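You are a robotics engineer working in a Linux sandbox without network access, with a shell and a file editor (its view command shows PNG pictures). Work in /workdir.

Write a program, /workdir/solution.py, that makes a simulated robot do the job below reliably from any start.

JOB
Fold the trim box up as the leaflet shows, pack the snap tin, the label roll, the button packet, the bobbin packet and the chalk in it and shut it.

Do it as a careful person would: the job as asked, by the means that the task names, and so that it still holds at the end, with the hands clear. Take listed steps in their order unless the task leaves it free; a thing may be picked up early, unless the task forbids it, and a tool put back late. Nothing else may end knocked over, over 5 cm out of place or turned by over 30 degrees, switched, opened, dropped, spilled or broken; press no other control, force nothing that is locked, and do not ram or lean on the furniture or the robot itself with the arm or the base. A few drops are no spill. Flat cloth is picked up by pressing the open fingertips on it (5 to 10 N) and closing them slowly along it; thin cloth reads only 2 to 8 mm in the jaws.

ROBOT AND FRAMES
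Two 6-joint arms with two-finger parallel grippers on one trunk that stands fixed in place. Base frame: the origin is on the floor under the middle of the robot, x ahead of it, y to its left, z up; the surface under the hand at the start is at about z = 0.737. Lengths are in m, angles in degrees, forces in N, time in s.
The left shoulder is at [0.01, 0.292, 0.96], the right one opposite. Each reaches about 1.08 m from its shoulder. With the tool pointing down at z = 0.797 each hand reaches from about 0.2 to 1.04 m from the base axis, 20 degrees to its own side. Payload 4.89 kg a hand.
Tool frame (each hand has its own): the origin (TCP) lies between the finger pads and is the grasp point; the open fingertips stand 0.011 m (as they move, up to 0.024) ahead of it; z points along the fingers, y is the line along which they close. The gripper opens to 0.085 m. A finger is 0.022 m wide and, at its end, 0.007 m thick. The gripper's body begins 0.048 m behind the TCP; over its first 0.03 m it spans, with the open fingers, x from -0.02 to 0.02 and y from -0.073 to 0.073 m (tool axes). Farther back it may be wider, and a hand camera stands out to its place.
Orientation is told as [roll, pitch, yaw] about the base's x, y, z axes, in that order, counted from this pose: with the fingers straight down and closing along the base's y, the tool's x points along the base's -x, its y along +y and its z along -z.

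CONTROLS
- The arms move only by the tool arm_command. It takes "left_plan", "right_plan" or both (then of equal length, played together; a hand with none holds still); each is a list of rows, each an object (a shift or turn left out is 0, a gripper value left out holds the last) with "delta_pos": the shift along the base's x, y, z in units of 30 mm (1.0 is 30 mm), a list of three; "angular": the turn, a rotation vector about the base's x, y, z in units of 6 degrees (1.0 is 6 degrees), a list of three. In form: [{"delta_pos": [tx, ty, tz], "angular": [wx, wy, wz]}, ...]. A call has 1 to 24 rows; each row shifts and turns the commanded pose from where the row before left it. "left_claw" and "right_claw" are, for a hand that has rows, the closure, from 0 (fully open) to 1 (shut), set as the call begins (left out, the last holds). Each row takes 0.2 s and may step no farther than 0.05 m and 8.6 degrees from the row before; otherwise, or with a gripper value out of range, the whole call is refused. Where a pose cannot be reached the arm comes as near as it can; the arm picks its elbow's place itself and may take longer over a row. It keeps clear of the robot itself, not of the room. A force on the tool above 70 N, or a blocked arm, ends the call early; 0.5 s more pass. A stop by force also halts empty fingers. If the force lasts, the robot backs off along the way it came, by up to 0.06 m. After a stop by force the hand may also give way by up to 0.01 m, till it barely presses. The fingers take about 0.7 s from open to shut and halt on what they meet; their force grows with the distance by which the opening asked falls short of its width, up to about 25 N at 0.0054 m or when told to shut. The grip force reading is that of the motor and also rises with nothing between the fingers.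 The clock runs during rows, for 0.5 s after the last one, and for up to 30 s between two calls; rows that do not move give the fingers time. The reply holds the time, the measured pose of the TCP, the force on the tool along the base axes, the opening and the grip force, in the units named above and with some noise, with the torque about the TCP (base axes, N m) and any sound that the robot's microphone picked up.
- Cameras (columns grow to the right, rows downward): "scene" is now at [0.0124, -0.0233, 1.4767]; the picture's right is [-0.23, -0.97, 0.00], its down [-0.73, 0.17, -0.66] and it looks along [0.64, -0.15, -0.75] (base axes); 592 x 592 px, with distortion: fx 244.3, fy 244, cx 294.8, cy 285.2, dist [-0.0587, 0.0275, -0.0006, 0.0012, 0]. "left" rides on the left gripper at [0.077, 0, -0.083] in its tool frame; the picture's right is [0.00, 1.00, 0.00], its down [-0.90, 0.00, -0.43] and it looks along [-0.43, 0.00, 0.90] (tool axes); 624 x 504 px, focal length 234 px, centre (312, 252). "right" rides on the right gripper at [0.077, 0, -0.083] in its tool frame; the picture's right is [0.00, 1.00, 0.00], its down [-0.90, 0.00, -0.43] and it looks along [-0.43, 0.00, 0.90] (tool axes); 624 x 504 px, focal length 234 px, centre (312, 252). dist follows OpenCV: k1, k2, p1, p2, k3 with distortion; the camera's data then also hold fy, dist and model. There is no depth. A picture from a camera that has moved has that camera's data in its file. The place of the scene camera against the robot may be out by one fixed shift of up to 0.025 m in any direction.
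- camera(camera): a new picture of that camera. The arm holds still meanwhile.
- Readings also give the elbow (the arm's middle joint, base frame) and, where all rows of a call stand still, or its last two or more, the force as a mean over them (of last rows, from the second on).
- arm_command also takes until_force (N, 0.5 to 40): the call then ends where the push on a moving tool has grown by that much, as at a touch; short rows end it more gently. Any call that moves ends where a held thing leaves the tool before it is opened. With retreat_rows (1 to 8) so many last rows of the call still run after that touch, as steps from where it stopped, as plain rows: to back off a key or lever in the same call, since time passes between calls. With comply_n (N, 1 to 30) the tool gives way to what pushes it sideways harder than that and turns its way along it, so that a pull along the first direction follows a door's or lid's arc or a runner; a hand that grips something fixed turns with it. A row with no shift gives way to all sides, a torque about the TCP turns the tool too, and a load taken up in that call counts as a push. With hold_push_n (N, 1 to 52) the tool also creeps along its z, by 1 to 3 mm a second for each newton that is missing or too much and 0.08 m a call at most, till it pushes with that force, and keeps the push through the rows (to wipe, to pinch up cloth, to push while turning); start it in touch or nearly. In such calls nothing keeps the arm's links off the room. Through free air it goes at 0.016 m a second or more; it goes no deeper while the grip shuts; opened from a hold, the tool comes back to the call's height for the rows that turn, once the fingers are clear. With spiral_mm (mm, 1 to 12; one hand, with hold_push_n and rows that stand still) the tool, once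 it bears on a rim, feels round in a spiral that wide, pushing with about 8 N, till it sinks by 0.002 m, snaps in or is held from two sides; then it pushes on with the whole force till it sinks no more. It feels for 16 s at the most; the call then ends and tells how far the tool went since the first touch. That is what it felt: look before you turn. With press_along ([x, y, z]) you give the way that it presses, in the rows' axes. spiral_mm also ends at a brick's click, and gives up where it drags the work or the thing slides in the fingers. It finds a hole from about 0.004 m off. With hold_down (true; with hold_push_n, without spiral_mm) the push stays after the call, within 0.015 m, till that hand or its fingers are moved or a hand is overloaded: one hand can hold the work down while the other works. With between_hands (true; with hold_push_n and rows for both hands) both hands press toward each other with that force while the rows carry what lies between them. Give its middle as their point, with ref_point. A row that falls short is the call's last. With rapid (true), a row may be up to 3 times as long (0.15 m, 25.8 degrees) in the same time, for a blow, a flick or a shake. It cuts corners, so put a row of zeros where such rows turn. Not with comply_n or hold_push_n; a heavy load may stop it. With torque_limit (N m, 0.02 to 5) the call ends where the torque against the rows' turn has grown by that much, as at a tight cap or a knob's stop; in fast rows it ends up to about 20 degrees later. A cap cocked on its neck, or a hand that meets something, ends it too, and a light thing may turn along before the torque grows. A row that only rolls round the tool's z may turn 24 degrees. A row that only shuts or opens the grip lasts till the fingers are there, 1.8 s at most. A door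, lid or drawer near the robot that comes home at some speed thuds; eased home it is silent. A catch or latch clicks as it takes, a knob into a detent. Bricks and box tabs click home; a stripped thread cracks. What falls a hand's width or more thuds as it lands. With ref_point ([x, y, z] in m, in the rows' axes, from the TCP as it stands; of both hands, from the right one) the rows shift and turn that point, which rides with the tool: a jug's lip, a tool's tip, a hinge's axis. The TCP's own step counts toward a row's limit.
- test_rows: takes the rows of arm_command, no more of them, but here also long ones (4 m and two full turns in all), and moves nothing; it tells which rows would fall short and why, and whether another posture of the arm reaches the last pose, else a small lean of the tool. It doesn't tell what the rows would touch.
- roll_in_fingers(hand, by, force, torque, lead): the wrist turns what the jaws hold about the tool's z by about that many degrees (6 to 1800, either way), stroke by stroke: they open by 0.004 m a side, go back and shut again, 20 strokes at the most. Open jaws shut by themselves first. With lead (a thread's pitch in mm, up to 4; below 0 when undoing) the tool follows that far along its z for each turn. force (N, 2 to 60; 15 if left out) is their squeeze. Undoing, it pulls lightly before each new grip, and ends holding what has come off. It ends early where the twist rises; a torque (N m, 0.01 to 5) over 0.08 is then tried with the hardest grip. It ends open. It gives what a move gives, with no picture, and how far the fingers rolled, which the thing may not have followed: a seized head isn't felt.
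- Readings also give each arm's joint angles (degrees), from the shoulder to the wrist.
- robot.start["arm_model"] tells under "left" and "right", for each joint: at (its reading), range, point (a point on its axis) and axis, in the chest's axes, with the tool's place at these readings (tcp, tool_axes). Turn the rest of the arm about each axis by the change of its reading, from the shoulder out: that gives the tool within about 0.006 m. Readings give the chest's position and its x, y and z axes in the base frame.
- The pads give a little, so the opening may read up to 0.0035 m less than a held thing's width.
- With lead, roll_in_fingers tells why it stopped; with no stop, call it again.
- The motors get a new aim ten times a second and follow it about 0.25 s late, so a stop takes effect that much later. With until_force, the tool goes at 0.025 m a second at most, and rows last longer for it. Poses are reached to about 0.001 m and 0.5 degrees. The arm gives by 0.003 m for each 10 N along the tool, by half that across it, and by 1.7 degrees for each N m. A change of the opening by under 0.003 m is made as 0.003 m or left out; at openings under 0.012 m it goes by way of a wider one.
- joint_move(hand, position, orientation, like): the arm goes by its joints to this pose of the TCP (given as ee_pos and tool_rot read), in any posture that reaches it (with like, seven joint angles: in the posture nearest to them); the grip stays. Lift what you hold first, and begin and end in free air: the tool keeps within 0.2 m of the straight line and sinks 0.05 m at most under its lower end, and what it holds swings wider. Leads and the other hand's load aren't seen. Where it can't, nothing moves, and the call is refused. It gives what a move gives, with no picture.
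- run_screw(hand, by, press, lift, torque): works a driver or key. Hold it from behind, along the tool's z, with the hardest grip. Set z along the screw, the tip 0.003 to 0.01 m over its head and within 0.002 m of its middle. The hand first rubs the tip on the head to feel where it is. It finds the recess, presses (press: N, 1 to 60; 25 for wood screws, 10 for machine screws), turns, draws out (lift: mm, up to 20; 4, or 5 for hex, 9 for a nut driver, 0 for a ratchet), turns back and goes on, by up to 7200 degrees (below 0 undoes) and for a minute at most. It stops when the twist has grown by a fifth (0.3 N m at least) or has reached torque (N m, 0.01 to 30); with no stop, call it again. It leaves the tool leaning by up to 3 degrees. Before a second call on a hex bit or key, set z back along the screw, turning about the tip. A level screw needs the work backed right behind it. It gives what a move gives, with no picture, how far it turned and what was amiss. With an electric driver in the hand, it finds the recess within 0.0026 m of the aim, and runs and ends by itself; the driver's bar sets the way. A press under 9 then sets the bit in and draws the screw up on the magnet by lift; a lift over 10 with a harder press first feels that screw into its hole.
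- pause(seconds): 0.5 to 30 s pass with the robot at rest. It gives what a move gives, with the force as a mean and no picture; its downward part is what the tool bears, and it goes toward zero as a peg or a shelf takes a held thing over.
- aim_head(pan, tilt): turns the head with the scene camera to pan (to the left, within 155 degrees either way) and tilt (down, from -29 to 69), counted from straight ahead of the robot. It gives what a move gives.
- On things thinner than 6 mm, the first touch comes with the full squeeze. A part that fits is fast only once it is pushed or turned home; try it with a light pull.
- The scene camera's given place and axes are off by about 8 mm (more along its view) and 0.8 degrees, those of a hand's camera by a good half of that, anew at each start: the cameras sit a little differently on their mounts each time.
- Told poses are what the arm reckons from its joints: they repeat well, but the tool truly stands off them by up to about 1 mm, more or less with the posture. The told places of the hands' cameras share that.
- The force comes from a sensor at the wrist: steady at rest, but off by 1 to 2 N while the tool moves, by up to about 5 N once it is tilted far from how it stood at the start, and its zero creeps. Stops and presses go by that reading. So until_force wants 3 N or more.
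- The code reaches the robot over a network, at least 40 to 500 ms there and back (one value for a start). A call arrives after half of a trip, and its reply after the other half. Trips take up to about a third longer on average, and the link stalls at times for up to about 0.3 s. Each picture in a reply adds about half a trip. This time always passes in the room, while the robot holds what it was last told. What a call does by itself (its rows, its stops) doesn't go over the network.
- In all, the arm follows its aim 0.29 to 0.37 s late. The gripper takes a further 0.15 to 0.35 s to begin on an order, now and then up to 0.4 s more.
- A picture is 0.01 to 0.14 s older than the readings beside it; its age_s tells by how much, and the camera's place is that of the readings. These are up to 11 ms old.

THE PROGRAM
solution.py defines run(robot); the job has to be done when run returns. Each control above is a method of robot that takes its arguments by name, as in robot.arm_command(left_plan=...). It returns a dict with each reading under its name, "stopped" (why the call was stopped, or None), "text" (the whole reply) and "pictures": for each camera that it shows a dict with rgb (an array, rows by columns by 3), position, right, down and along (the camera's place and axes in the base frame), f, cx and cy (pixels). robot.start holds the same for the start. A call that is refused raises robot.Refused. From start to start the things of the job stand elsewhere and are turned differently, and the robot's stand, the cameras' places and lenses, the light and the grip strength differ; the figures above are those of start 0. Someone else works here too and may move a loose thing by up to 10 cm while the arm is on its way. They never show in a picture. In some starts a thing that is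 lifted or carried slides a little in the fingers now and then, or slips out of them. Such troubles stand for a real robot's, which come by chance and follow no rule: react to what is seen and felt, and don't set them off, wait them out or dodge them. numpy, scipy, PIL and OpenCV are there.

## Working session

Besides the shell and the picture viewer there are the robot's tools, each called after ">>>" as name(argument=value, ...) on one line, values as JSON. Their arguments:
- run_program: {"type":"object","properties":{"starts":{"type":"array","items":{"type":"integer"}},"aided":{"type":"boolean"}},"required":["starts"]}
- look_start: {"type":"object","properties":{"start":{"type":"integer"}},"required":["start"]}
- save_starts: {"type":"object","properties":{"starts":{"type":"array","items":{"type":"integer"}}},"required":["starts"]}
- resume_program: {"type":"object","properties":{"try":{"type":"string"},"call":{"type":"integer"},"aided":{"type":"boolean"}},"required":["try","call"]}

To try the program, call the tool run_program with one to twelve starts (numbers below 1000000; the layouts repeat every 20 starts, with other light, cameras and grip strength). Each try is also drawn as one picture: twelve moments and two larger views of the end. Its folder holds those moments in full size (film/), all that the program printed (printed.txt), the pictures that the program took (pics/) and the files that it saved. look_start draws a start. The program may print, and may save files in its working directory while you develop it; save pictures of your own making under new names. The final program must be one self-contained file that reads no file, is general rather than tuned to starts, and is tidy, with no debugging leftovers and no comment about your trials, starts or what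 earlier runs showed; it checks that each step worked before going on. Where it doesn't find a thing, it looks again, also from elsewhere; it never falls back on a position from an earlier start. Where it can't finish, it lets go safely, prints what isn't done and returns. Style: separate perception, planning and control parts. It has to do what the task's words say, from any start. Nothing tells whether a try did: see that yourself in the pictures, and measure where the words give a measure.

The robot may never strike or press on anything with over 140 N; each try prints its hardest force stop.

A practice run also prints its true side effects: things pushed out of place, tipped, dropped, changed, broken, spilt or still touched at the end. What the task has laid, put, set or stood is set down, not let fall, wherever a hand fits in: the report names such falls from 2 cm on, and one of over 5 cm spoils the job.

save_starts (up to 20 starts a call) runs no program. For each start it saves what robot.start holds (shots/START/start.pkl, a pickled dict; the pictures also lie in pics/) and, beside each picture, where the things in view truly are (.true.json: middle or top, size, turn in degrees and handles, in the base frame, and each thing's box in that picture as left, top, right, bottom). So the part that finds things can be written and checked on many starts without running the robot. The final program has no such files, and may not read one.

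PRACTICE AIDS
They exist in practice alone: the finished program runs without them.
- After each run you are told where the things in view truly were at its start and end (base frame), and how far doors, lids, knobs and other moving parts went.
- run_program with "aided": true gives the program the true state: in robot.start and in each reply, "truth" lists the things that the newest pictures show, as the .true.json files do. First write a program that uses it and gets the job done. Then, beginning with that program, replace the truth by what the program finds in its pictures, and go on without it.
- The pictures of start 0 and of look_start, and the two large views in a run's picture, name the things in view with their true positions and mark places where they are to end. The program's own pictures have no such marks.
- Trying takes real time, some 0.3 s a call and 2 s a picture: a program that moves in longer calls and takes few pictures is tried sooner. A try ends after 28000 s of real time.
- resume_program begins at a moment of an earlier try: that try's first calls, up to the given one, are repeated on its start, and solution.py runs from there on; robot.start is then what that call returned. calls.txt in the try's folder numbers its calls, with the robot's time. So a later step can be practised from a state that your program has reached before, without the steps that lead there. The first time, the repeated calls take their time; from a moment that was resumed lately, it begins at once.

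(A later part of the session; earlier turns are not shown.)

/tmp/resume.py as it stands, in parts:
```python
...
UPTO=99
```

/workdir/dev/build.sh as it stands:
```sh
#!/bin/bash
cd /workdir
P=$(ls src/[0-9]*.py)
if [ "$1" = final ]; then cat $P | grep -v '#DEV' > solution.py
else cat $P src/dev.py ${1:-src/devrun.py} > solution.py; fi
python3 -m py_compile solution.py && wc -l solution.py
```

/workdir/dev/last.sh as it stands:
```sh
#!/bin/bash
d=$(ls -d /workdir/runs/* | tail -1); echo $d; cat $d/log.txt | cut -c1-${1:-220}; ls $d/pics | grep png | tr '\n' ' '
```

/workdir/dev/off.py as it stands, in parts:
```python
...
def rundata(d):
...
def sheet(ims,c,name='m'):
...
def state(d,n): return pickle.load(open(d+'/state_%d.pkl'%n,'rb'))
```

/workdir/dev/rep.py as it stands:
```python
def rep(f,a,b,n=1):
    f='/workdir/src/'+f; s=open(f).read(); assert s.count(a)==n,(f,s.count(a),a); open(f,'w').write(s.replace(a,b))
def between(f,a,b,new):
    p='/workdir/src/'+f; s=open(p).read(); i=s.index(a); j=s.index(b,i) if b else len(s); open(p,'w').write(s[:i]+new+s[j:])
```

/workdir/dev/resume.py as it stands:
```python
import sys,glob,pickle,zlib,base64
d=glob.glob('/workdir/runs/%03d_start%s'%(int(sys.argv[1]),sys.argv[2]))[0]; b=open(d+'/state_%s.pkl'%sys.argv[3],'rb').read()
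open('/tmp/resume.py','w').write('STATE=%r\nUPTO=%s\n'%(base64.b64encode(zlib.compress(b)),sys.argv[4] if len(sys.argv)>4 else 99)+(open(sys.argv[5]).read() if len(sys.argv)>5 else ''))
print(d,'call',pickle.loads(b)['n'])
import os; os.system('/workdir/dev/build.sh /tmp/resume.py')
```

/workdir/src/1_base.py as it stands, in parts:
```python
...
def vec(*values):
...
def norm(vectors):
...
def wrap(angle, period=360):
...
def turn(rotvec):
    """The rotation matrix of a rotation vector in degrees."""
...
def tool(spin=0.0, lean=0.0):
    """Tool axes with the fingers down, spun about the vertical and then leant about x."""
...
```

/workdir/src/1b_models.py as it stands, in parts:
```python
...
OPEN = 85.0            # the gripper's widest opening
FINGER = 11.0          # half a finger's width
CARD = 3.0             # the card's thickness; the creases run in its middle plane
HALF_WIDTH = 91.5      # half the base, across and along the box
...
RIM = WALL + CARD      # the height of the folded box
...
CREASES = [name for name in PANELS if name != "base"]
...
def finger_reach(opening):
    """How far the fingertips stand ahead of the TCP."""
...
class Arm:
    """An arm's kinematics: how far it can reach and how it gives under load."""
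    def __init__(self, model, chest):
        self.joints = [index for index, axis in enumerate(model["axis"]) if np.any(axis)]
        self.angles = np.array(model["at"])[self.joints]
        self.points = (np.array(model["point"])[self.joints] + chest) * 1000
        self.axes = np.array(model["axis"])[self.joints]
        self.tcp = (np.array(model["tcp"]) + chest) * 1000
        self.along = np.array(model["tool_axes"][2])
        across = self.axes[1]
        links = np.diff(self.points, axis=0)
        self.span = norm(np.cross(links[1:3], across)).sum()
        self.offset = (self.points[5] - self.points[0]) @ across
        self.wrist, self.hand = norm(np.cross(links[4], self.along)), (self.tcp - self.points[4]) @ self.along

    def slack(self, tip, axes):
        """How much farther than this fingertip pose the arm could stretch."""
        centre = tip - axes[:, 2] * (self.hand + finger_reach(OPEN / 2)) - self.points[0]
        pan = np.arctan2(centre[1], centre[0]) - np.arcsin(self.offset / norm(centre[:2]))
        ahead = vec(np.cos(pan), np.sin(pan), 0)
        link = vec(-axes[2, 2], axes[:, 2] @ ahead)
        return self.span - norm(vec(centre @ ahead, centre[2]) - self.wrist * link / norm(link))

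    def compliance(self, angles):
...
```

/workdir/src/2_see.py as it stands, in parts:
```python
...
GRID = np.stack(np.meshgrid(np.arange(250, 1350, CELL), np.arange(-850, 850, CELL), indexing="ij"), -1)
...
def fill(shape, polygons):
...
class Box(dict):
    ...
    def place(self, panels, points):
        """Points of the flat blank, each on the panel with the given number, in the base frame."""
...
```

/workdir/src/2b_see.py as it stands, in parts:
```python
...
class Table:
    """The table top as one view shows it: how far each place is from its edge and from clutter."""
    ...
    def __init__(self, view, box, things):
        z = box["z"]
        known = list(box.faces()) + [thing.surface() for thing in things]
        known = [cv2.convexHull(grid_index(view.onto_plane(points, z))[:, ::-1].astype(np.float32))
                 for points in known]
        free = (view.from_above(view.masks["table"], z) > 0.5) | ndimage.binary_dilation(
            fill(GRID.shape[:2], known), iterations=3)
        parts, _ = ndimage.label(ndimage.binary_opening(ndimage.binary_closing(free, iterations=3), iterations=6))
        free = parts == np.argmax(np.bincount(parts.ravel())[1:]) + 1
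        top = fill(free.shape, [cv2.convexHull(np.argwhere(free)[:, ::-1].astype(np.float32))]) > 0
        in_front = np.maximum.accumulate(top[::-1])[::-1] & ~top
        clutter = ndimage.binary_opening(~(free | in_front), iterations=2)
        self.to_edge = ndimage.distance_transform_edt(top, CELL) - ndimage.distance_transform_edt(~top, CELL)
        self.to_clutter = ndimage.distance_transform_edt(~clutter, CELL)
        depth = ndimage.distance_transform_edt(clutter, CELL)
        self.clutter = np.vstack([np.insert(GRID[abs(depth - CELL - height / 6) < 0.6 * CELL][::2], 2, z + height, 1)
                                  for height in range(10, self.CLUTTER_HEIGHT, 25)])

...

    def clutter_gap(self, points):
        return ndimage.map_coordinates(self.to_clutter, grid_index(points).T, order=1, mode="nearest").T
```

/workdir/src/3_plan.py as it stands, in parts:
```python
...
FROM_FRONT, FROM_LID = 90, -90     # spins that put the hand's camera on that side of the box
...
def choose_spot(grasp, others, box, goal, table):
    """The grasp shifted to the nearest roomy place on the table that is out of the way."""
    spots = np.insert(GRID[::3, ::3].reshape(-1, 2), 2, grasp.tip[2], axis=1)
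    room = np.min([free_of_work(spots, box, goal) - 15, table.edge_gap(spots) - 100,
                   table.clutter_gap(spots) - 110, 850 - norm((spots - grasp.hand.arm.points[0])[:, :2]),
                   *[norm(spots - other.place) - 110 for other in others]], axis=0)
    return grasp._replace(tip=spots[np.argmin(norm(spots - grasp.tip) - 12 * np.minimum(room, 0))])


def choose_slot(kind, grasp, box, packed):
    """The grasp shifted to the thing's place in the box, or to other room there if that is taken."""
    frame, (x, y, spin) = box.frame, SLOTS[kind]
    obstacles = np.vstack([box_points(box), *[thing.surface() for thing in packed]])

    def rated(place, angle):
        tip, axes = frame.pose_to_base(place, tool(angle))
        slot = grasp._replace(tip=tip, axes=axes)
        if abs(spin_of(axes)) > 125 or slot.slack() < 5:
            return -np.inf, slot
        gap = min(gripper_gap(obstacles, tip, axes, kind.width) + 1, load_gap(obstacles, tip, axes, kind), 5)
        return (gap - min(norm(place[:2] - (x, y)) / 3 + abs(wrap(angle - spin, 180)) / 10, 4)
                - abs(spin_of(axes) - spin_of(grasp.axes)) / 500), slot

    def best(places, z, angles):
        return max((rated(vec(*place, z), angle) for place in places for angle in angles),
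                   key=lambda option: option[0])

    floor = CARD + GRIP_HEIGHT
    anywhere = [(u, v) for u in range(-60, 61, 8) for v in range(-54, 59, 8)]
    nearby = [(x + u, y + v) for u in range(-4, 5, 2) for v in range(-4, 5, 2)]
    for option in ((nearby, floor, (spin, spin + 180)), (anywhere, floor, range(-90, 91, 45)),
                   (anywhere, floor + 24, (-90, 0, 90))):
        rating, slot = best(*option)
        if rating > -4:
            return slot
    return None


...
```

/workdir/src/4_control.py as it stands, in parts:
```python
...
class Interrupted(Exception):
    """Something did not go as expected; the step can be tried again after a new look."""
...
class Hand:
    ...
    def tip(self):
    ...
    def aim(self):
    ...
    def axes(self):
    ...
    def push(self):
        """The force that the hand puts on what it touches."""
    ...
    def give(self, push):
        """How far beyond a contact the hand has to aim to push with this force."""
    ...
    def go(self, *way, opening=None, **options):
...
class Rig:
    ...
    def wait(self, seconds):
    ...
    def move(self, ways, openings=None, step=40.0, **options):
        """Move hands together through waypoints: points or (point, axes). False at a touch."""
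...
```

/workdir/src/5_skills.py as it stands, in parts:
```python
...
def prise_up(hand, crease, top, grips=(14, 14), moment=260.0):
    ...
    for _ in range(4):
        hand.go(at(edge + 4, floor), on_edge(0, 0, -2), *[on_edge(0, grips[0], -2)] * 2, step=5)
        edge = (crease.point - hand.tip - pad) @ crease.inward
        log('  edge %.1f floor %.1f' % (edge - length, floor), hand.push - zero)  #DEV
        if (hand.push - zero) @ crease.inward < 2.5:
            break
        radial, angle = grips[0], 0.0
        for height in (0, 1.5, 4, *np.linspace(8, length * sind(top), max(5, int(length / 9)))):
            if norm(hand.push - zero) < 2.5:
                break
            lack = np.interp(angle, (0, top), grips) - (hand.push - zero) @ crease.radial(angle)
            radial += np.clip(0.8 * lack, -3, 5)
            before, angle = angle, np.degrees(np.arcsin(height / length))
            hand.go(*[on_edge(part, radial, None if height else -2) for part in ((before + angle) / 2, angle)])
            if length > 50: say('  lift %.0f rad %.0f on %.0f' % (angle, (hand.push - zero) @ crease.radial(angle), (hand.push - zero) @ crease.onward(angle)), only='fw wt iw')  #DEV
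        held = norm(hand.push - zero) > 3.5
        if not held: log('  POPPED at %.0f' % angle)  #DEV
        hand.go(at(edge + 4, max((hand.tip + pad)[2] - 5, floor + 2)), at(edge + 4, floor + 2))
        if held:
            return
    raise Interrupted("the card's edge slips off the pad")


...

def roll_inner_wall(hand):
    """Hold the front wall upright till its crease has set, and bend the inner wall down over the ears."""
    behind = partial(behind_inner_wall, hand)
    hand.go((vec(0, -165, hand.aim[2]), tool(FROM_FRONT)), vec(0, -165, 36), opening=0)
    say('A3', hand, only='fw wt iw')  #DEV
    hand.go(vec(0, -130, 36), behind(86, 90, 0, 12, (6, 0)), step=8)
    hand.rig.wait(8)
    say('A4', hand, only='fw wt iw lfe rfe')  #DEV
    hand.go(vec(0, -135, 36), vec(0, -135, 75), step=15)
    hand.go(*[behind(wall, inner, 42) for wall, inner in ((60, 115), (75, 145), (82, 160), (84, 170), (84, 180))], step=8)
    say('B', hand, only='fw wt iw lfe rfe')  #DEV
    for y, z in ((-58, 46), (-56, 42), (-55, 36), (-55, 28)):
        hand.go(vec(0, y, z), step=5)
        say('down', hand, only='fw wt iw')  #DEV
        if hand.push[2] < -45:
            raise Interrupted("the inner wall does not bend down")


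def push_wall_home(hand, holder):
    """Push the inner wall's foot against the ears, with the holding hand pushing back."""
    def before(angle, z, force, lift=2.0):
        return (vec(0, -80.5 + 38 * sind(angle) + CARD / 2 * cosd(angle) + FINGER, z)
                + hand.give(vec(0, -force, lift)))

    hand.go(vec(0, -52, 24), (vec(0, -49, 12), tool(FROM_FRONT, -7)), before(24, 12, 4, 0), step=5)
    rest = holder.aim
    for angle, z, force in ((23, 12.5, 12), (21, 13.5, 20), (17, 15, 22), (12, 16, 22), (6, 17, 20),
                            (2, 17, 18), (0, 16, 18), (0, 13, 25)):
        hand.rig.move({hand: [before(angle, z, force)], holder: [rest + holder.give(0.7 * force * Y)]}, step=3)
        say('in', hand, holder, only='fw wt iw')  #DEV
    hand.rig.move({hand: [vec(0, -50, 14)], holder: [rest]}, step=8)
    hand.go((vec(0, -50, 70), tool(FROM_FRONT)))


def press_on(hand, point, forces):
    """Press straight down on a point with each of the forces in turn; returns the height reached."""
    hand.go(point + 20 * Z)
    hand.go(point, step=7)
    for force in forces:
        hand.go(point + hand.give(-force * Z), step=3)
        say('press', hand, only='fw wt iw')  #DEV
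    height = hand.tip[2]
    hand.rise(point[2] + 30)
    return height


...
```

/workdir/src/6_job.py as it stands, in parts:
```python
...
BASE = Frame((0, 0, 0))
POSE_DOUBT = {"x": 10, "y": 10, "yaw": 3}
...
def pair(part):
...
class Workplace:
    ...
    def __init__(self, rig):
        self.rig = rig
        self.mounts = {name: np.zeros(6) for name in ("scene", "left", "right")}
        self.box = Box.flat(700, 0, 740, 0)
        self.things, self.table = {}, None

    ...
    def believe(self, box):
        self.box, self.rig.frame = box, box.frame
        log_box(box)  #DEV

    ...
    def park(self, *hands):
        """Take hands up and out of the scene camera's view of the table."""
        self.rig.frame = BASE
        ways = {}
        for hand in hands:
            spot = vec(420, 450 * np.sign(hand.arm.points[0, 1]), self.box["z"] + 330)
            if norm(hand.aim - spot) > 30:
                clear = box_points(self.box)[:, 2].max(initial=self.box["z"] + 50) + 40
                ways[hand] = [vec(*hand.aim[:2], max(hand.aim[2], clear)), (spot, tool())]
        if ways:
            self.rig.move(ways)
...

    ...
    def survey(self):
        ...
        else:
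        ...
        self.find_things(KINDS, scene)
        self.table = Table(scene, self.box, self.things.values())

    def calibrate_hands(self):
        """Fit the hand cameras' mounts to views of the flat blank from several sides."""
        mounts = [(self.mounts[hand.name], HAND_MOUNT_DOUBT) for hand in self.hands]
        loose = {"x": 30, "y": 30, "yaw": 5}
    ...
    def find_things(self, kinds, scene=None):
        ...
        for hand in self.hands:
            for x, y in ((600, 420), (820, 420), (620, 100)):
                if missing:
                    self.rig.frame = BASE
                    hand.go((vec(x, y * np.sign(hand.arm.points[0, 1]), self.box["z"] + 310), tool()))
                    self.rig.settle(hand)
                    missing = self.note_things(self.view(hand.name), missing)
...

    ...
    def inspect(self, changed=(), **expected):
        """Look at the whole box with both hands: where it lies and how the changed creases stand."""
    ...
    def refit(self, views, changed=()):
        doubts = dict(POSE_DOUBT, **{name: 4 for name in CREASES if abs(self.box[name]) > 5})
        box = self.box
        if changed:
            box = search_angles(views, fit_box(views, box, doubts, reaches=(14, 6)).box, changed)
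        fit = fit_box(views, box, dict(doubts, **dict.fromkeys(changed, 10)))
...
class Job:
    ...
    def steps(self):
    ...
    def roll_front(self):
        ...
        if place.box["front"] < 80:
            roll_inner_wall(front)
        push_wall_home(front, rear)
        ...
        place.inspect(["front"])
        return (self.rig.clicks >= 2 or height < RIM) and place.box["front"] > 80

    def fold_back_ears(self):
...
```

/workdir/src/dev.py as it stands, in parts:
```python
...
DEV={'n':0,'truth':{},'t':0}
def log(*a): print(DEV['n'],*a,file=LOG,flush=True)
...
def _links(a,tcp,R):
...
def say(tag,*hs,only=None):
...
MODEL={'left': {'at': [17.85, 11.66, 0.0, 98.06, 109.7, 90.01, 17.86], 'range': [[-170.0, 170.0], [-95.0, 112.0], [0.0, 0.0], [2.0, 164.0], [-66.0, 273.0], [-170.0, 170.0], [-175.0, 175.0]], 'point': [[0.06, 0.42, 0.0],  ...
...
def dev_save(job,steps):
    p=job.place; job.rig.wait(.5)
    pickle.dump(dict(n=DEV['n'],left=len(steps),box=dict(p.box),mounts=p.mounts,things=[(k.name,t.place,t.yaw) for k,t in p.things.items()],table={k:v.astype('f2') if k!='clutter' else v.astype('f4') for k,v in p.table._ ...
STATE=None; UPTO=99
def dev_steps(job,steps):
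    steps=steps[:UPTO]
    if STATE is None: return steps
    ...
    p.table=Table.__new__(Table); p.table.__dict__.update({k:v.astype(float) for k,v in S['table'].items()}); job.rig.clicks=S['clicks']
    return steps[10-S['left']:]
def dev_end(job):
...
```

```bash
cd /workdir && awk '/===== roll/{f=1} /===== fold in the back/{f=0} f' runs/051_start111/log.txt | grep -v lift | cut -c1-130
```

```text
133 ===== roll the front wall over and lock it t=232
135 hold l p[ 0.4 44.3  7.6] f[ -2.8   2.  -41.6] 
137   fit 142 0.00
137   box 634 73 2.1  
140   edge -0.0 floor -0.3 [ 0.3 13.3 -2.9]
150   POPPED at 46
152   edge -1.7 floor -0.3 [-0.5 11.  -4.3]
165 A0 r p[   0.9 -205.7    2.1] f[-0.3  0.3 -0.4] 
166 A1 r p[   0.8 -177.1   39.1] f[-1.   4.2 -0.8] 
167 A2 r p[  0.8 -75.8  68.9] f[-0.9  1.5 -3.4] 
170 A3 r p[   0.6 -165.    36.4] f[ 0.1 -0.1 -0.6] 
172 A4 r p[   0.6 -101.4   38.1] f[-0.8  2.9 -1.1] 
174 B r p[  0.6 -60.6  51.8] f[ 1.2 -0.4 -5.6] 
175 down r p[  0.7 -57.7  50.9] f[ 3.5  0.5 -8.4] 
176 down r p[  0.9 -56.4  47.9] f[  3.6   2.  -11.6] 
177 down r p[  1.5 -55.   43.7] f[  1.8   0.1 -15.9] 
178 down r p[  2.  -52.9  32.5] f[-0.1 -3.5 -7.8] 
180 in r p[  0.7 -52.9  14. ] f[  1.  -12.2  -1.8] l p[-0.  46.1  7.5] f[ -0.7   4.5 -42.1] 
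181 in r p[  0.6 -53.5  13.9] f[  0.1 -23.1   0.1] l p[-0.  46.   7.6] f[ -1.4  11.2 -42.6] 
182 in r p[  0.3 -54.8  15.7] f[  0.4 -27.    1. ] l p[-0.  45.8  7.6] f[ -1.6  13.9 -42.6] 
183 in r p[  0.8 -56.9  17.6] f[  1.1 -29.8  -0.4] l p[-0.  45.3  7.6] f[ -2.   15.7 -42.8] 
184 in r p[  1.1 -62.1  18.5] f[ -0.9 -25.1   1. ] l p[-0.1 45.1  7.6] f[ -1.5  14.6 -42.9] 
185 in r p[  0.5 -63.3  18.5] f[ -0.8 -26.2  -0.5] l p[ 0.1 44.8  7.7] f[ -1.8  15.  -42.5] 
186 in r p[  0.7 -64.9  18.5] f[ -0.6 -25.6  -1.2] l p[ 0.1 44.7  7.7] f[ -1.8  15.3 -42.2] 
187 in r p[  0.9 -66.7  18.5] f[  0.8 -26.5  -8.6] l p[ 0.1 44.7  7.7] f[  0.2  18.9 -42.9] 
192   fit 134 0.00
192   box 634 74 2.2   front=89/? top=90/? inner=90/? ns=91/? nfe=90/? fs=91/? ffe=90/?
195 press r p[  0.4 -78.8  51.9] f[  3.2   1.9 -17.8] 
196 press r p[  0.4 -79.   51.9] f[  1.7   1.  -33.3] 
202   fit 310 0.00
202   box 634 73 2.1  
202 ===== roll the front wall over and lock it t=345
204 hold l p[-0.6 45.   7.6] f[  0.3  -1.6 -44.4] 
206   fit 143 0.00
206   box 634 74 2.2  
209 in r p[  2.3 -58.7  11.8] f[ 0.1 -0.4 -0.7] l p[-0.4 44.5  7.7] f[ -0.6   6.5 -44.7] 
210 in r p[  2.2 -62.   12.6] f[ 0.5  0.2 -0.1] l p[-0.4 44.6  7.8] f[ -1.1  12.6 -44.9] 
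211 in r p[  2.2 -64.8  13.3] f[ 0.2  0.1 -0.1] l p[-0.6 44.6  7.7] f[ -1.   12.  -44.9] 
212 in r p[  2.7 -66.   14. ] f[ 0.7 -5.9  0.1] l p[-0.6 44.7  7.7] f[ -0.8  12.2 -44.7] 
213 in r p[  2.7 -67.6  14.4] f[-1.4 -9.7  1.2] l p[-0.6 44.7  7.7] f[ -0.6  11.8 -44.9] 
214 in r p[  2.5 -68.   14.6] f[ -2.5 -14.7   2.6] l p[-0.6 44.6  7.7] f[ -0.8  10.3 -45.3] 
215 in r p[  2.4 -68.   14.7] f[ -2.8 -17.4  -0.4] l p[-0.6 44.6  7.7] f[ -0.6  10.6 -44.8] 
216 in r p[  2.3 -67.9  14.7] f[ -1.6 -23.8  -3.1] l p[-0.5 44.7  7.7] f[  1.4  15.7 -45.5] 
220    sync right [ 1.7  0.2 -1. ] [-0.  -0.4 -0.3]
221   fit 144 0.00
221   box 634 74 2.2  
224    heard click, click
224 press r p[  0.2 -79.   51.1] f[ -1.9  -1.1 -14.7] 
225 press r p[  0.3 -78.8  50.3] f[ -1.   -2.3 -28.2] 
231   fit 298 0.00
231   box 633 73 2.1  
```

```bash
cd /workdir && for s in 100 106 108 109 112 116 117 118; do grep -E "^[0-9]+ in " runs/051_start$s/log.txt | sed -n '3p;4p;8p' | cut -c9-56 | tr '\n' '|'; echo; done; python3 - <<'E'
exec(open('dev/off.py').read())
for n in (4,8):
    S=state('runs/051_start116',n); print({k:round(float(v)) for k,v in S['box'].items()})
R=rundata('runs/051_start116'); print([p['path'][-14:] for p in R if p['cam']=='scene'])
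sc=[p for p in R if p['cam']=='scene']
sheet([sc[0]['rgb'],sc[-1]['rgb'],R[-1]['rgb']],3)
E
grep -n "blocked" runs/051_start116/calls.txt | head -3 | cut -c1-300
```

```text
 p[  0.6 -55.3  14.3] f[ -1.8 -22.4   4. ] l p[-| p[  0.5 -59.9  15.3] f[  0.5 -18.9   3.2] l p[-| p[  0.5 -68.1  15.7] f[  2.4 -22.8  -5.2] l p[-|
 p[  0.6 -55.3  15.8] f[ -1.3 -25.    1.6] l p[ | p[  0.3 -57.   16.4] f[ -1.7 -29.3   2.8] l p[ | p[  0.2 -67.5  17.5] f[  3.8 -24.   -4.7] l p[ |
 p[  1.5 -54.8  13.5] f[  0.7 -26.1   1.5] l p[-| p[  1.6 -60.3  14.7] f[  1.2 -19.9   1.8] l p[-| p[  1.3 -67.3  14.7] f[  2.5 -25.4  -5.7] l p[-|
 p[  2.4 -54.9  14.2] f[ -2.3 -25.    2.4] l p[-| p[  2.  -60.4  15.5] f[ -0.7 -19.3   2. ] l p[-| p[  2.2 -68.3  15.7] f[  1.3 -20.9  -4.1] l p[-|
 p[  0.4 -56.6  14.7] f[  0.4 -19.5   0.4] l p[-| p[  0.4 -60.9  15.2] f[  0.5 -19.    2. ] l p[-| p[  0.3 -68.1  15.4] f[  2.5 -23.8  -3.8] l p[-|
 p[  1.2 -55.   14.7] f[ -1.1 -24.7   3.2] l p[-| p[  1.5 -60.4  15.9] f[ -0.4 -20.1   2.2] l p[-| p[  1.6 -68.   16.2] f[  2.1 -21.8  -4.9] l p[-|
 p[  1.  -57.8  13.8] f[ -0.8 -18.6   2.4] l p[-| p[  1.1 -61.3  14.2] f[ -0.8 -18.7   3.3] l p[-| p[  1.2 -67.9  14.5] f[  1.3 -24.7  -3.7] l p[-|
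 p[  0.9 -54.5  15.1] f[ -1.1 -24.8   0.6] l p[-| p[  0.6 -58.8  16.2] f[  0.3 -20.6   0.7] l p[-| p[  0.6 -67.5  16. ] f[  3.2 -20.4  -5.8] l p[-|
{'front': 113, 'top': 90, 'inner': 90, 'back': 0, 'lid': 0, 'flap': 0, 'near side': 92, 'near front ear': 90, 'near back ear': -24, 'near wing': 0, 'far side': 91, 'far front ear': 90, 'far back ear': -23, 'far wing': 0, 'x': 677, 'y': 76, 'z': 741, 'yaw': 4}
{'front': 119, 'top': 90, 'inner': 90, 'back': 40, 'lid': 0, 'flap': 58, 'near side': 90, 'near front ear': 90, 'near back ear': 82, 'near wing': 94, 'far side': 90, 'far front ear': 90, 'far back ear': 84, 'far wing': 95, 'x': 677, 'y': 75, 'z': 741, 'yaw': 4}
['/005_scene.png', '/038_scene.png', '/478_scene.png', '/489_scene.png', '/505_scene.png', '/516_scene.png', '/532_scene.png', '/543_scene.png', '/559_scene.png', '/570_scene.png', '/586_scene.png', '/597_scene.png']
```

View /workdir/pics/m.png

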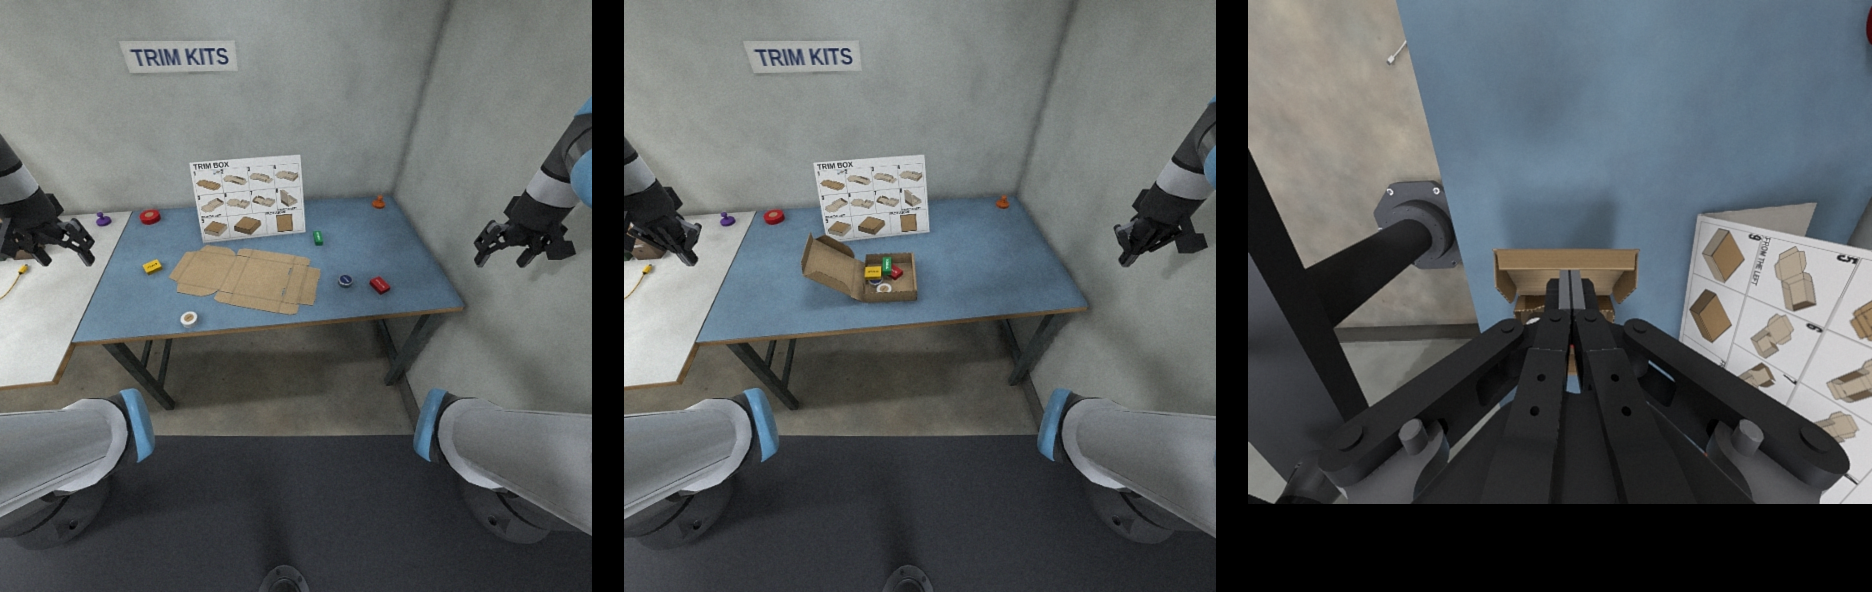

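```bash
cd /workdir && python3 - <<'E'
exec(open('dev/off.py').read())
arm=Arm(MODEL['right'],[0,0,.96])
for d in sorted(glob.glob('runs/051*')+glob.glob('runs/047*'),key=lambda d:int(d.split('start')[1])):
    S=state(d,1); top=S['table']['to_edge']>0
    o=[]
    for x in (600,800,1000):
        r=top[int((x-250)/5)]; ys=GRID[0,r,1]; o.append((ys.min(),ys.max()) if len(ys) else (0,0))
    o=np.array(o); p=np.polyfit([600,800,1000],o[:,0],1)
    gaps=[]
    for n,pl,yaw in S['things']:
        if pl[1]<0:
            P3=_links(arm,pl+[0,0,25],tool())[2]; gaps.append(P3[1]-np.polyval(p,P3[0]))
    P3=_links(arm,vec(420,-450,1090),tool())[2]; pk=P3[1]-np.polyval(p,P3[0])
    P3=_links(arm,vec(820,-420,1075),tool())[2]
    print(d[-3:],o[:,0],o[:,1],'thing gap %.0f park %.0f search %.0f'%(min(gaps),pk,P3[1]-np.polyval(p,P3[0])))
E
grep -n "" runs/051_start116/calls.txt | sed -n '478,486p' | cut -c1-260
```

```text
100 [-780. -780. -780.] [460. 460. 460.] thing gap 169 park 261 search 253
101 [-670. -675. -680.] [545. 565. 560.] thing gap 240 park 143 search 145
102 [-730. -750. -675.] [520. 500. 475.] thing gap 266 park 272 search 205
103 [-605. -605. -605.] [630. 635. 635.] thing gap 207 park 86 search 78
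105 [-620. -615. -610.] [625. 625. 625.] thing gap 167 park 109 search 90
106 [-625. -635. -640.] [615. 610. 600.] thing gap 135 park 95 search 102
107 [-615. -590. -565.] [635. 660. 670.] thing gap 160 park 137 search 75
108 [-715. -705. -695.] [525. 535. 540.] thing gap 159 park 212 search 183
109 [-685. -710. -710.] [510. 530. 525.] thing gap 148 park 150 search 168
110 [-620. -595. -570.] [630. 655. 625.] thing gap 154 park 142 search 80
111 [-615. -600. -585.] [630. 640. 635.] thing gap 171 park 120 search 80
112 [-730. -720. -700.] [515. 525. 520.] thing gap 185 park 237 search 197
113 [-730. -735. -720.] [495. 505. 520.] thing gap 178 park 223 search 203
114 [-675. -675. -675.] [560. 565. 560.] thing gap 166 park 156 search 148
115 [-725. -745. -760.] [230. 500. 480.] thing gap 204 park 178 search 207
116 [-585. -565. -540.] [660. 685. 700.] thing gap 155 park 104 search 47
117 [-725. -745. -760.] [520. 500. 480.] thing gap 206 park 178 search 207
118 [-720. -730. -740.] [520. 510. 500.] thing gap 158 park 185 search 198
478:478 970.9 s camera
479:479 973.9 s arm_command
480:480 975.4 s pause
481:481 975.8 s camera
482:482 978.3 s arm_command
483:483 982.8 s arm_command
484:484 984.3 s pause
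485:485 984.6 s camera
486:486 985.2 s camera
```

```bash
cd /workdir && cat > /tmp/ed.py <<'E'
exec(open('/workdir/dev/rep.py').read())
between('5_skills.py','def push_wall_home(','def press_on(','''def push_wall_home(hand, holder):
    """Push the inner wall's foot against the ears, as hard as it takes, with the holding hand pushing back."""
    hand.go(vec(0, -52, 24), (vec(0, -48, 10), tool(FROM_FRONT, -7)), vec(0, -54, 10), step=5)
    rest, start, force = holder.aim, holder.tip[1], 12
    for _ in range(16):
        _, y, z = hand.tip
        hand.rig.move({hand: [vec(0, y, min(z, 12)) + hand.give(vec(0, -force, 3))],
                       holder: [rest + holder.give(0.7 * force * Y)]}, step=3)
        say('in %d' % force, hand, holder, only='fw wt iw')  #DEV
        if y - hand.tip[1] < 1.5:
            if force >= (24 if hand.tip[1] + start - holder.tip[1] < -65 else 40):
                break
            force += 6 if force < 24 else 4
    hand.rig.move({hand: [vec(0, -50, 14)], holder: [rest]}, step=8)
    hand.go((vec(0, -50, 70), tool(FROM_FRONT)))


''')
rep('5_skills.py','''        if hand.push[2] < -45:
            raise Interrupted("the inner wall does not bend down")
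''','''        if hand.push[2] < -35:
            break
    if hand.tip[2] > 42:
        raise Interrupted("the inner wall does not bend down")
''')
# room for the forearm
rep('1b_models.py','''        """How much farther than this fingertip pose the arm could stretch."""
        centre = tip - axes[:, 2] * (self.hand + finger_reach(OPEN / 2)) - self.points[0]
        pan = np.arctan2(centre[1], centre[0]) - np.arcsin(self.offset / norm(centre[:2]))
        ahead = vec(np.cos(pan), np.sin(pan), 0)
        link = vec(-axes[2, 2], axes[:, 2] @ ahead)
        return self.span - norm(vec(centre @ ahead, centre[2]) - self.wrist * link / norm(link))
''','''        """How much farther than this fingertip pose the arm could go, by its reach and by its room."""
        centre = tip - axes[:, 2] * (self.hand + finger_reach(OPEN / 2)) - self.points[0]
        pan = np.arctan2(centre[1], centre[0]) - np.arcsin(np.clip(self.offset / norm(centre[:2]), -1, 1))
        ahead = vec(np.cos(pan), np.sin(pan), 0)
        link = vec(-axes[2, 2], axes[:, 2] @ ahead)
        stretch = vec(centre @ ahead, centre[2]) - self.wrist * link / norm(link)
        return min(self.span - norm(stretch), self.room(self.points[0] + stretch[0] * ahead) - FOREARM)
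''')
rep('1b_models.py','''(self.tcp - self.points[4]) @ self.along
''','''(self.tcp - self.points[4]) @ self.along
        self.room = lambda point: np.inf
''')
rep('1b_models.py','''CARD = 3.0 ''','''FOREARM = 60.0         # how far the forearm keeps inside the table's ends, beyond which may be a wall
CARD = 3.0 ''')
rep('2b_see.py','''        top = fill(free.shape, [cv2.convexHull(np.argwhere(free)[:, ::-1].astype(np.float32))]) > 0
''','''        top = fill(free.shape, [cv2.convexHull(np.argwhere(free)[:, ::-1].astype(np.float32))]) > 0
        self.along = turn(wrap(cv2.minAreaRect(GRID[free].astype(np.float32))[2], 90) * Z)[:2, 1]
        self.ends = np.percentile(GRID[free] @ self.along, (0.3, 99.7))
''')
rep('2b_see.py','''    def clutter_gap(self''','''    def end_gap(self, point):
        return min((point[:2] @ self.along - self.ends) * (1, -1))

    def clutter_gap(self''')
between('3_plan.py','    return grasp._replace(tip=spots[','def choose_slot(','''    spots = spots[np.argsort(norm(spots - grasp.tip) - 12 * np.minimum(room, 0))]
    options = (grasp._replace(tip=spot) for spot in spots if grasp.hand.arm.slack(spot, tool()) > 30)
    return next((option for option in options if option.slack() > 8), None)


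''')
rep('6_job.py','''        self.table = Table(scene, self.box, self.things.values())
''','''        self.table = Table(scene, self.box, self.things.values())
        for hand in self.hands:
            hand.arm.room = self.table.end_gap
        log('table', self.table.along, self.table.ends)  #DEV
''')
rep('6_job.py','vec(420, 450 * np.sign(hand.arm.points[0, 1]), self.box["z"] + 330)','vec(390, 390 * np.sign(hand.arm.points[0, 1]), self.box["z"] + 400)')
rep('6_job.py','''            for x, y in ((600, 420), (820, 420), (620, 100)):
                if missing:
                    self.rig.frame = BASE
                    hand.go((vec(x, y * np.sign(hand.arm.points[0, 1]), self.box["z"] + 310), tool()))
''','''            for x, y in ((600, 330), (820, 300), (620, 60)):
                spot = vec(x, y * np.sign(hand.arm.points[0, 1]), self.box["z"] + 310)
                if missing and hand.arm.slack(spot, tool()) > 10:
                    self.rig.frame = BASE
                    hand.go((spot, tool()))
''')
# locked creases
rep('6_job.py','self.things, self.table = {}, None','self.things, self.table, self.locked = {}, None, []')
rep('6_job.py','''        self.box, self.rig.frame = box, box.frame
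''','''        box.update(dict.fromkeys(self.locked, 90), **{name: min(box[name], 90) for name in ("front", "back")})
        self.box, self.rig.frame = box, box.frame
''')
rep('6_job.py','''        doubts = dict(POSE_DOUBT, **{name: 4 for name in CREASES if abs(self.box[name]) > 5})
        box = self.box
''','''        box = self.box
        doubts = dict(POSE_DOUBT, **{name: 4 for name in CREASES if abs(box[name]) > 5 and name not in self.locked})
''')
rep('6_job.py','''        return (self.rig.clicks >= 2 or height < RIM) and place.box["front"] > 80
''','''        if (self.rig.clicks >= 2 or height < RIM) and place.box["front"] > 80:
            place.locked = ["front", "top", "inner", *pair("side"), *pair("front ear")]
        return bool(place.locked)
''')
rep('dev.py',"v.astype('f2') if k!='clutter' else v.astype('f4')","v.astype('f2') if k[:3]=='to_' else v.astype('f4')")
rep('dev.py',"""    return steps[10-S['left']:]""","""    if 'ends' in S['table']:
        for h in job.rig.hands: h.arm.room=p.table.end_gap
    if S['left']<=6: p.locked=["front", "top", "inner", *pair("side"), *pair("front ear")]; p.believe(p.box)
    dev_hook(job)
    return steps[10-S['left']:]""")
rep('dev.py',"STATE=None; UPTO=99\n","STATE=None; UPTO=99\ndef dev_hook(job): pass\n")
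E
python3 /tmp/ed.py; python3 dev/resume.py 51 114 3 4
```

```text
1956 solution.py
/workdir/runs/051_start114 call 133
```

>>> resume_program(try="runs/051_start114", call=133, aided=true)

```text
start 114: the program ran to its end; ended at 346 s after 64 calls; force stops 0; side effects: none; picture: runs/052_start114/film.png
truly, at the start (base frame, m): trim box middle [0.738, -0.031, 0.732], turned -24.0 degrees; snap tin middle [0.747, -0.355, 0.74], turned -154.0 degrees; trim box inside top [0.739, -0.03, 0.734], turned -24.0 degrees; label roll middle [0.936, 0.417, 0.741], turned 92.0 degrees; button packet middle [0.638, -0.314, 0.741], turned 51.0 degrees; bobbin packet middle [0.843, -0.399, 0.741], turned 136.0 degrees; chalk middle [0.686, 0.352, 0.739], turned -169.0 degrees; trim box left lid wing middle [0.731, 0.212, 0.732], turned to 0.0 degrees (shut 90.0, open 0.0); trim box inner wall middle [0.671, -0.182, 0.732], turned to 0.0 degrees (shut 90.0, open 0.0); trim box left back ear middle [0.678, 0.116, 0.732], turned to 0.0 degrees (shut 90.0, open 0.0); trim box lid flap middle [0.867, 0.258, 0.732], turned to 0.0 degrees (shut 90.0, open 0.0); trim box wall top middle [0.682, -0.158, 0.732], turned to -0.0 degrees (shut 90.0, open 0.0); trim box lid middle [0.826, 0.166, 0.732], turned to 0.0 degrees (shut 90.0, open 0.0); trim box front wall middle [0.693, -0.133, 0.732], turned to -0.0 degrees (shut 90.0, open 0.0); trim box left front ear middle [0.587, -0.087, 0.732], turned to -0.0 degrees (shut 90.0, open 0.0); trim box back wall middle [0.783, 0.07, 0.732], turned to -0.0 degrees (shut 90.0, open 0.0)
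truly, at the end (base frame, m): trim box middle [0.739, 0.003, 0.732], turned -5.0 degrees; snap tin middle [0.747, -0.355, 0.74], turned -154.0 degrees; trim box inside top [0.739, 0.005, 0.734], turned -5.0 degrees; label roll middle [0.936, 0.417, 0.741], turned 92.0 degrees; button packet middle [0.638, -0.314, 0.741], turned 51.0 degrees; bobbin packet middle [0.843, -0.399, 0.741], turned 136.0 degrees; chalk middle [0.684, 0.425, 0.739], turned -169.0 degrees
truly, parts that move: trim box left lid wing turns from 90 (shut) to 0 (open) degrees: 0 at the start, 0 to 0.1 on the way, 0.1 at the end; trim box inner wall turns from 90 (shut) to 0 (open) degrees: 0 at the start, -1 to 108.7 on the way, 88.9 at the end; trim box left back ear turns from 90 (shut) to 0 (open) degrees: 0 at the start, -52.2 to 0.1 on the way, -27 at the end; trim box lid flap turns from 90 (shut) to 0 (open) degrees: 0 at the start, 0 to 0.1 on the way, 0 at the end; trim box wall top turns from 90 (shut) to 0 (open) degrees: -0 at the start, -0.1 to 98.9 on the way, 90.2 at the end; trim box lid turns from 90 (shut) to 0 (open) degrees: 0 at the start, 0 to 0 on the way, -0 at the end; trim box front wall turns from 90 (shut) to 0 (open) degrees: -0 at the start, -0 to 90.9 on the way, 89.4 at the end; trim box left front ear turns from 90 (shut) to 0 (open) degrees: -0 at the start, -52.3 to 150.3 on the way, 89.6 at the end
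The box is folded, packed and shut.
```

```bash
cd /workdir && dev/last.sh | grep -v lift | cut -c1-150 | tail -n +11
```

```text
158 A3 r p[   0.7 -164.9   35.2] f[ 0.1  0.2 -0.2]  iw=2 wt=41 fw=36
160 A4 r p[   0.8 -100.2   37.5] f[-0.1  3.  -0.8]  wt=40 iw=1 fw=87 rfe=90 lfe=89
162 B r p[  0.8 -59.6  51. ] f[ 0.9  1.  -3.9]  iw=10 wt=81 fw=89 rfe=96 lfe=96
163 down r p[  0.4 -57.7  50.1] f[  3.1   3.7 -10.5]  iw=8 wt=82 fw=91
164 down r p[  0.9 -57.3  49.5] f[  3.9   7.1 -16.2]  iw=9 wt=84 fw=91
165 down r p[  1.8 -54.   42.4] f[  1.    0.5 -13.2]  iw=19 wt=99 fw=91
166 down r p[  2.1 -52.7  32.4] f[-0.3 -3.1 -7.7]  iw=41 wt=99 fw=91
168 in 12 r p[  1.3 -52.   10.2] f[ 0.7 -6.2 -0.9] l p[ 0.3 46.2  8.2] f[  2.2   3.5 -44.2]  iw=61 wt=97 fw=89
169 in 12 r p[  1.2 -52.1  10.3] f[-0.3 -9.7  0.2] l p[ 0.4 46.2  8.2] f[  2.1   3.4 -44.4]  iw=61 wt=97 fw=89
170 in 18 r p[  1.3 -52.5  10.5] f[ -1.2 -15.    0.1] l p[ 0.4 46.2  8.3] f[  3.2   8.5 -42.8]  iw=62 wt=97 fw=89
171 in 24 r p[  1.2 -52.9  10.6] f[ -0.7 -20.4   0.3] l p[ 0.3 46.1  8.3] f[  2.3  11.7 -42.5]  iw=64 wt=96 fw=89
172 in 28 r p[  1.4 -55.6  11.2] f[  0.1 -17.7   0.3] l p[ 0.4 46.1  8.4] f[  1.6  13.4 -42.7]  iw=76 wt=87 fw=89
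173 in 28 r p[  1.2 -58.1  11.4] f[  0.2 -18.1   0.3] l p[ 0.4 46.1  8.4] f[  1.5  13.7 -42.5]  iw=86 wt=81 fw=89
174 in 28 r p[  1.2 -60.4  11.4] f[ -0.4 -18.7   0.3] l p[ 0.4 46.1  8.4] f[  1.8  13.5 -42.9]  iw=94 wt=76 fw=89
175 in 28 r p[  1.2 -62.   11.5] f[ -0.1 -20.1  -1.2] l p[ 0.4 46.1  8.4] f[  1.6  13.9 -42.4]  iw=100 wt=73 fw=89
176 in 28 r p[  1.1 -65.7  11.7] f[  0.6 -16.2   0. ] l p[ 0.4 46.1  8.4] f[  1.3  13.6 -42.4]  iw=108 wt=70 fw=90
177 in 28 r p[  1.1 -67.1  11.6] f[ -0.1 -21.5   1. ] l p[ 0.4 46.   8.4] f[  1.6  13.7 -42.5]  iw=109 wt=72 fw=90
182   fit 133 0.00
182   box 740 4 -5.5 err[-0.4  1.1 -0.  -0.2]  front=89/90 top=90/79 inner=90/100 ns=91/91 nfe=90/? fs=91/91 ffe=90/90
184    heard click, click
185 press r p[ -0.2 -78.3  50.6] f[ -1.9  -1.8 -12.3]  wt=82 iw=97 fw=90
186 press r p[ -0.1 -78.2  49.7] f[ -2.8  -1.2 -25.1]  wt=90 iw=89 fw=89
192   fit 313 0.01
192   box 739 3 -5.6 err[-0.4 -0.2 -0.  -0.1]  top=90/90 inner=90/89 nfe=90/90
197 END t=346 cpu=1 
167_right.png 217_right.png 227_right.png 228_left.png 234_scene.png 
```

```bash
cd /workdir && cat > /tmp/ed.py <<'E'
exec(open('/workdir/dev/rep.py').read())
rep('5_skills.py','''            if norm(hand.push - zero) < 2.5:
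                break
            lack =''','''            held = norm(hand.push - zero) > 4
            if norm(hand.push - zero) < 2.5:
                break
            lack =''')
rep('5_skills.py','''        held = norm(hand.push - zero) > 3.5
''','')
between('5_skills.py','def roll_inner_wall(','    say(\'B\'','''def roll_inner_wall(hand, curl):
    """Hold the front wall upright till its crease has set, and bend the inner wall down over the ears.

    `curl` is the angle between the two walls. A slack inner wall cannot pull the front wall up by
    itself, so the fingers then slide over the top without letting the front wall spring back.
    """
    behind, slack = partial(behind_inner_wall, hand), curl > 60
    hand.go((vec(0, -165, hand.aim[2]), tool(FROM_FRONT)), vec(0, -165, 36), opening=0)
    say('A3', hand, only='fw wt iw')  #DEV
    hand.go(vec(0, -130, 36), behind(89 if slack else 82, 90, 0, 12, (6, 0)), step=8)
    hand.rig.wait(10 if slack else 5)
    say('A4', hand, only='fw wt iw lfe rfe')  #DEV
    if slack:
        hand.go(vec(0, -97, 49), vec(0, -92, 51), vec(0, -85, 49), vec(0, -62, 48), step=5)
    else:
        hand.go(vec(0, -135, 36), vec(0, -135, 75), step=15)
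        hand.go(*[behind(*slopes, 42) for slopes in ((60, 115), (75, 145), (82, 160), (84, 170), (84, 180))], step=8)
''')
rep('6_job.py','roll_inner_wall(front)','roll_inner_wall(front, place.box["top"] + place.box["inner"])')
E
python3 /tmp/ed.py; cat > /tmp/x.py <<'E'
def dev_hook(job):
    job.place.box.update(x=739,y=0,yaw=-5.6,front=54,top=58,inner=48); job.place.inspect()
E
python3 dev/resume.py 51 114 3 4 /tmp/x.py
```

```text
1965 solution.py
/workdir/runs/051_start114 call 133
```

>>> resume_program(try="runs/051_start114", call=193, aided=true)

```text
start 114: the program ran to its end; ended at 839 s after 271 calls; force stops 1, the hardest at 70 N; side effects: none; picture: runs/053_start114/film.png
truly, at the start (base frame, m): trim box middle [0.738, -0.031, 0.732], turned -24.0 degrees; snap tin middle [0.747, -0.355, 0.74], turned -154.0 degrees; trim box inside top [0.739, -0.03, 0.734], turned -24.0 degrees; label roll middle [0.936, 0.417, 0.741], turned 92.0 degrees; button packet middle [0.638, -0.314, 0.741], turned 51.0 degrees; bobbin packet middle [0.843, -0.399, 0.741], turned 136.0 degrees; chalk middle [0.686, 0.352, 0.739], turned -169.0 degrees; trim box left lid wing middle [0.731, 0.212, 0.732], turned to 0.0 degrees (shut 90.0, open 0.0); trim box inner wall middle [0.671, -0.182, 0.732], turned to 0.0 degrees (shut 90.0, open 0.0); trim box left back ear middle [0.678, 0.116, 0.732], turned to 0.0 degrees (shut 90.0, open 0.0); trim box lid flap middle [0.867, 0.258, 0.732], turned to 0.0 degrees (shut 90.0, open 0.0); trim box wall top middle [0.682, -0.158, 0.732], turned to -0.0 degrees (shut 90.0, open 0.0); trim box lid middle [0.826, 0.166, 0.732], turned to 0.0 degrees (shut 90.0, open 0.0); trim box front wall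 middle [0.693, -0.133, 0.732], turned to -0.0 degrees (shut 90.0, open 0.0); trim box left front ear middle [0.587, -0.087, 0.732], turned to -0.0 degrees (shut 90.0, open 0.0); trim box back wall middle [0.783, 0.07, 0.732], turned to -0.0 degrees (shut 90.0, open 0.0)
truly, at the end (base frame, m): trim box middle [0.746, 0.025, 0.732], turned -3.0 degrees; snap tin middle [0.747, -0.355, 0.74], turned -154.0 degrees; trim box inside top [0.746, 0.027, 0.734], turned -3.0 degrees; label roll middle [0.909, 0.456, 0.741], turned 92.0 degrees; button packet middle [0.638, -0.314, 0.741], turned 51.0 degrees; bobbin packet middle [0.843, -0.399, 0.741], turned 136.0 degrees; chalk middle [0.699, 0.47, 0.739], turned -169.0 degrees
truly, parts that move: trim box left lid wing turns from 90 (shut) to 0 (open) degrees: 0 at the start, 0 to 0.1 on the way, 0.1 at the end; trim box inner wall turns from 90 (shut) to 0 (open) degrees: 0 at the start, -1 to 90.6 on the way, 45.7 at the end; trim box left back ear turns from 90 (shut) to 0 (open) degrees: 0 at the start, -27 to 0 on the way, -12.7 at the end; trim box lid flap turns from 90 (shut) to 0 (open) degrees: 0 at the start, 0 to 0.1 on the way, 0.1 at the end; trim box wall top turns from 90 (shut) to 0 (open) degrees: -0 at the start, -0.1 to 99.2 on the way, 52.6 at the end; trim box lid turns from 90 (shut) to 0 (open) degrees: 0 at the start, -0.1 to 0.1 on the way, -0.1 at the end; trim box front wall turns from 90 (shut) to 0 (open) degrees: -0 at the start, -0 to 124.4 on the way, 25.3 at the end; trim box left front ear turns from 90 (shut) to 0 (open) degrees: -0 at the start, -0 to 165.3 on the way, 99.6 at the end
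Trying again to roll the front wall over and lock it: stopped in row 4 (left hand): the force on the tool passed its limit at 70 N (the readings are from after the stop); the commanded pose is now the measured one.
Trying again to roll the front wall over and lock it: the inner wall does not bend down.
Trying again to roll the front wall over and lock it: the inner wall does not bend down.
Trying again to roll the front wall over and lock it: the inner wall does not bend down.
Trying again to roll the front wall over and lock it: the box is not where it was.
Stopped: the step did not work in several tries. Not done: roll the front wall over and lock it.
```

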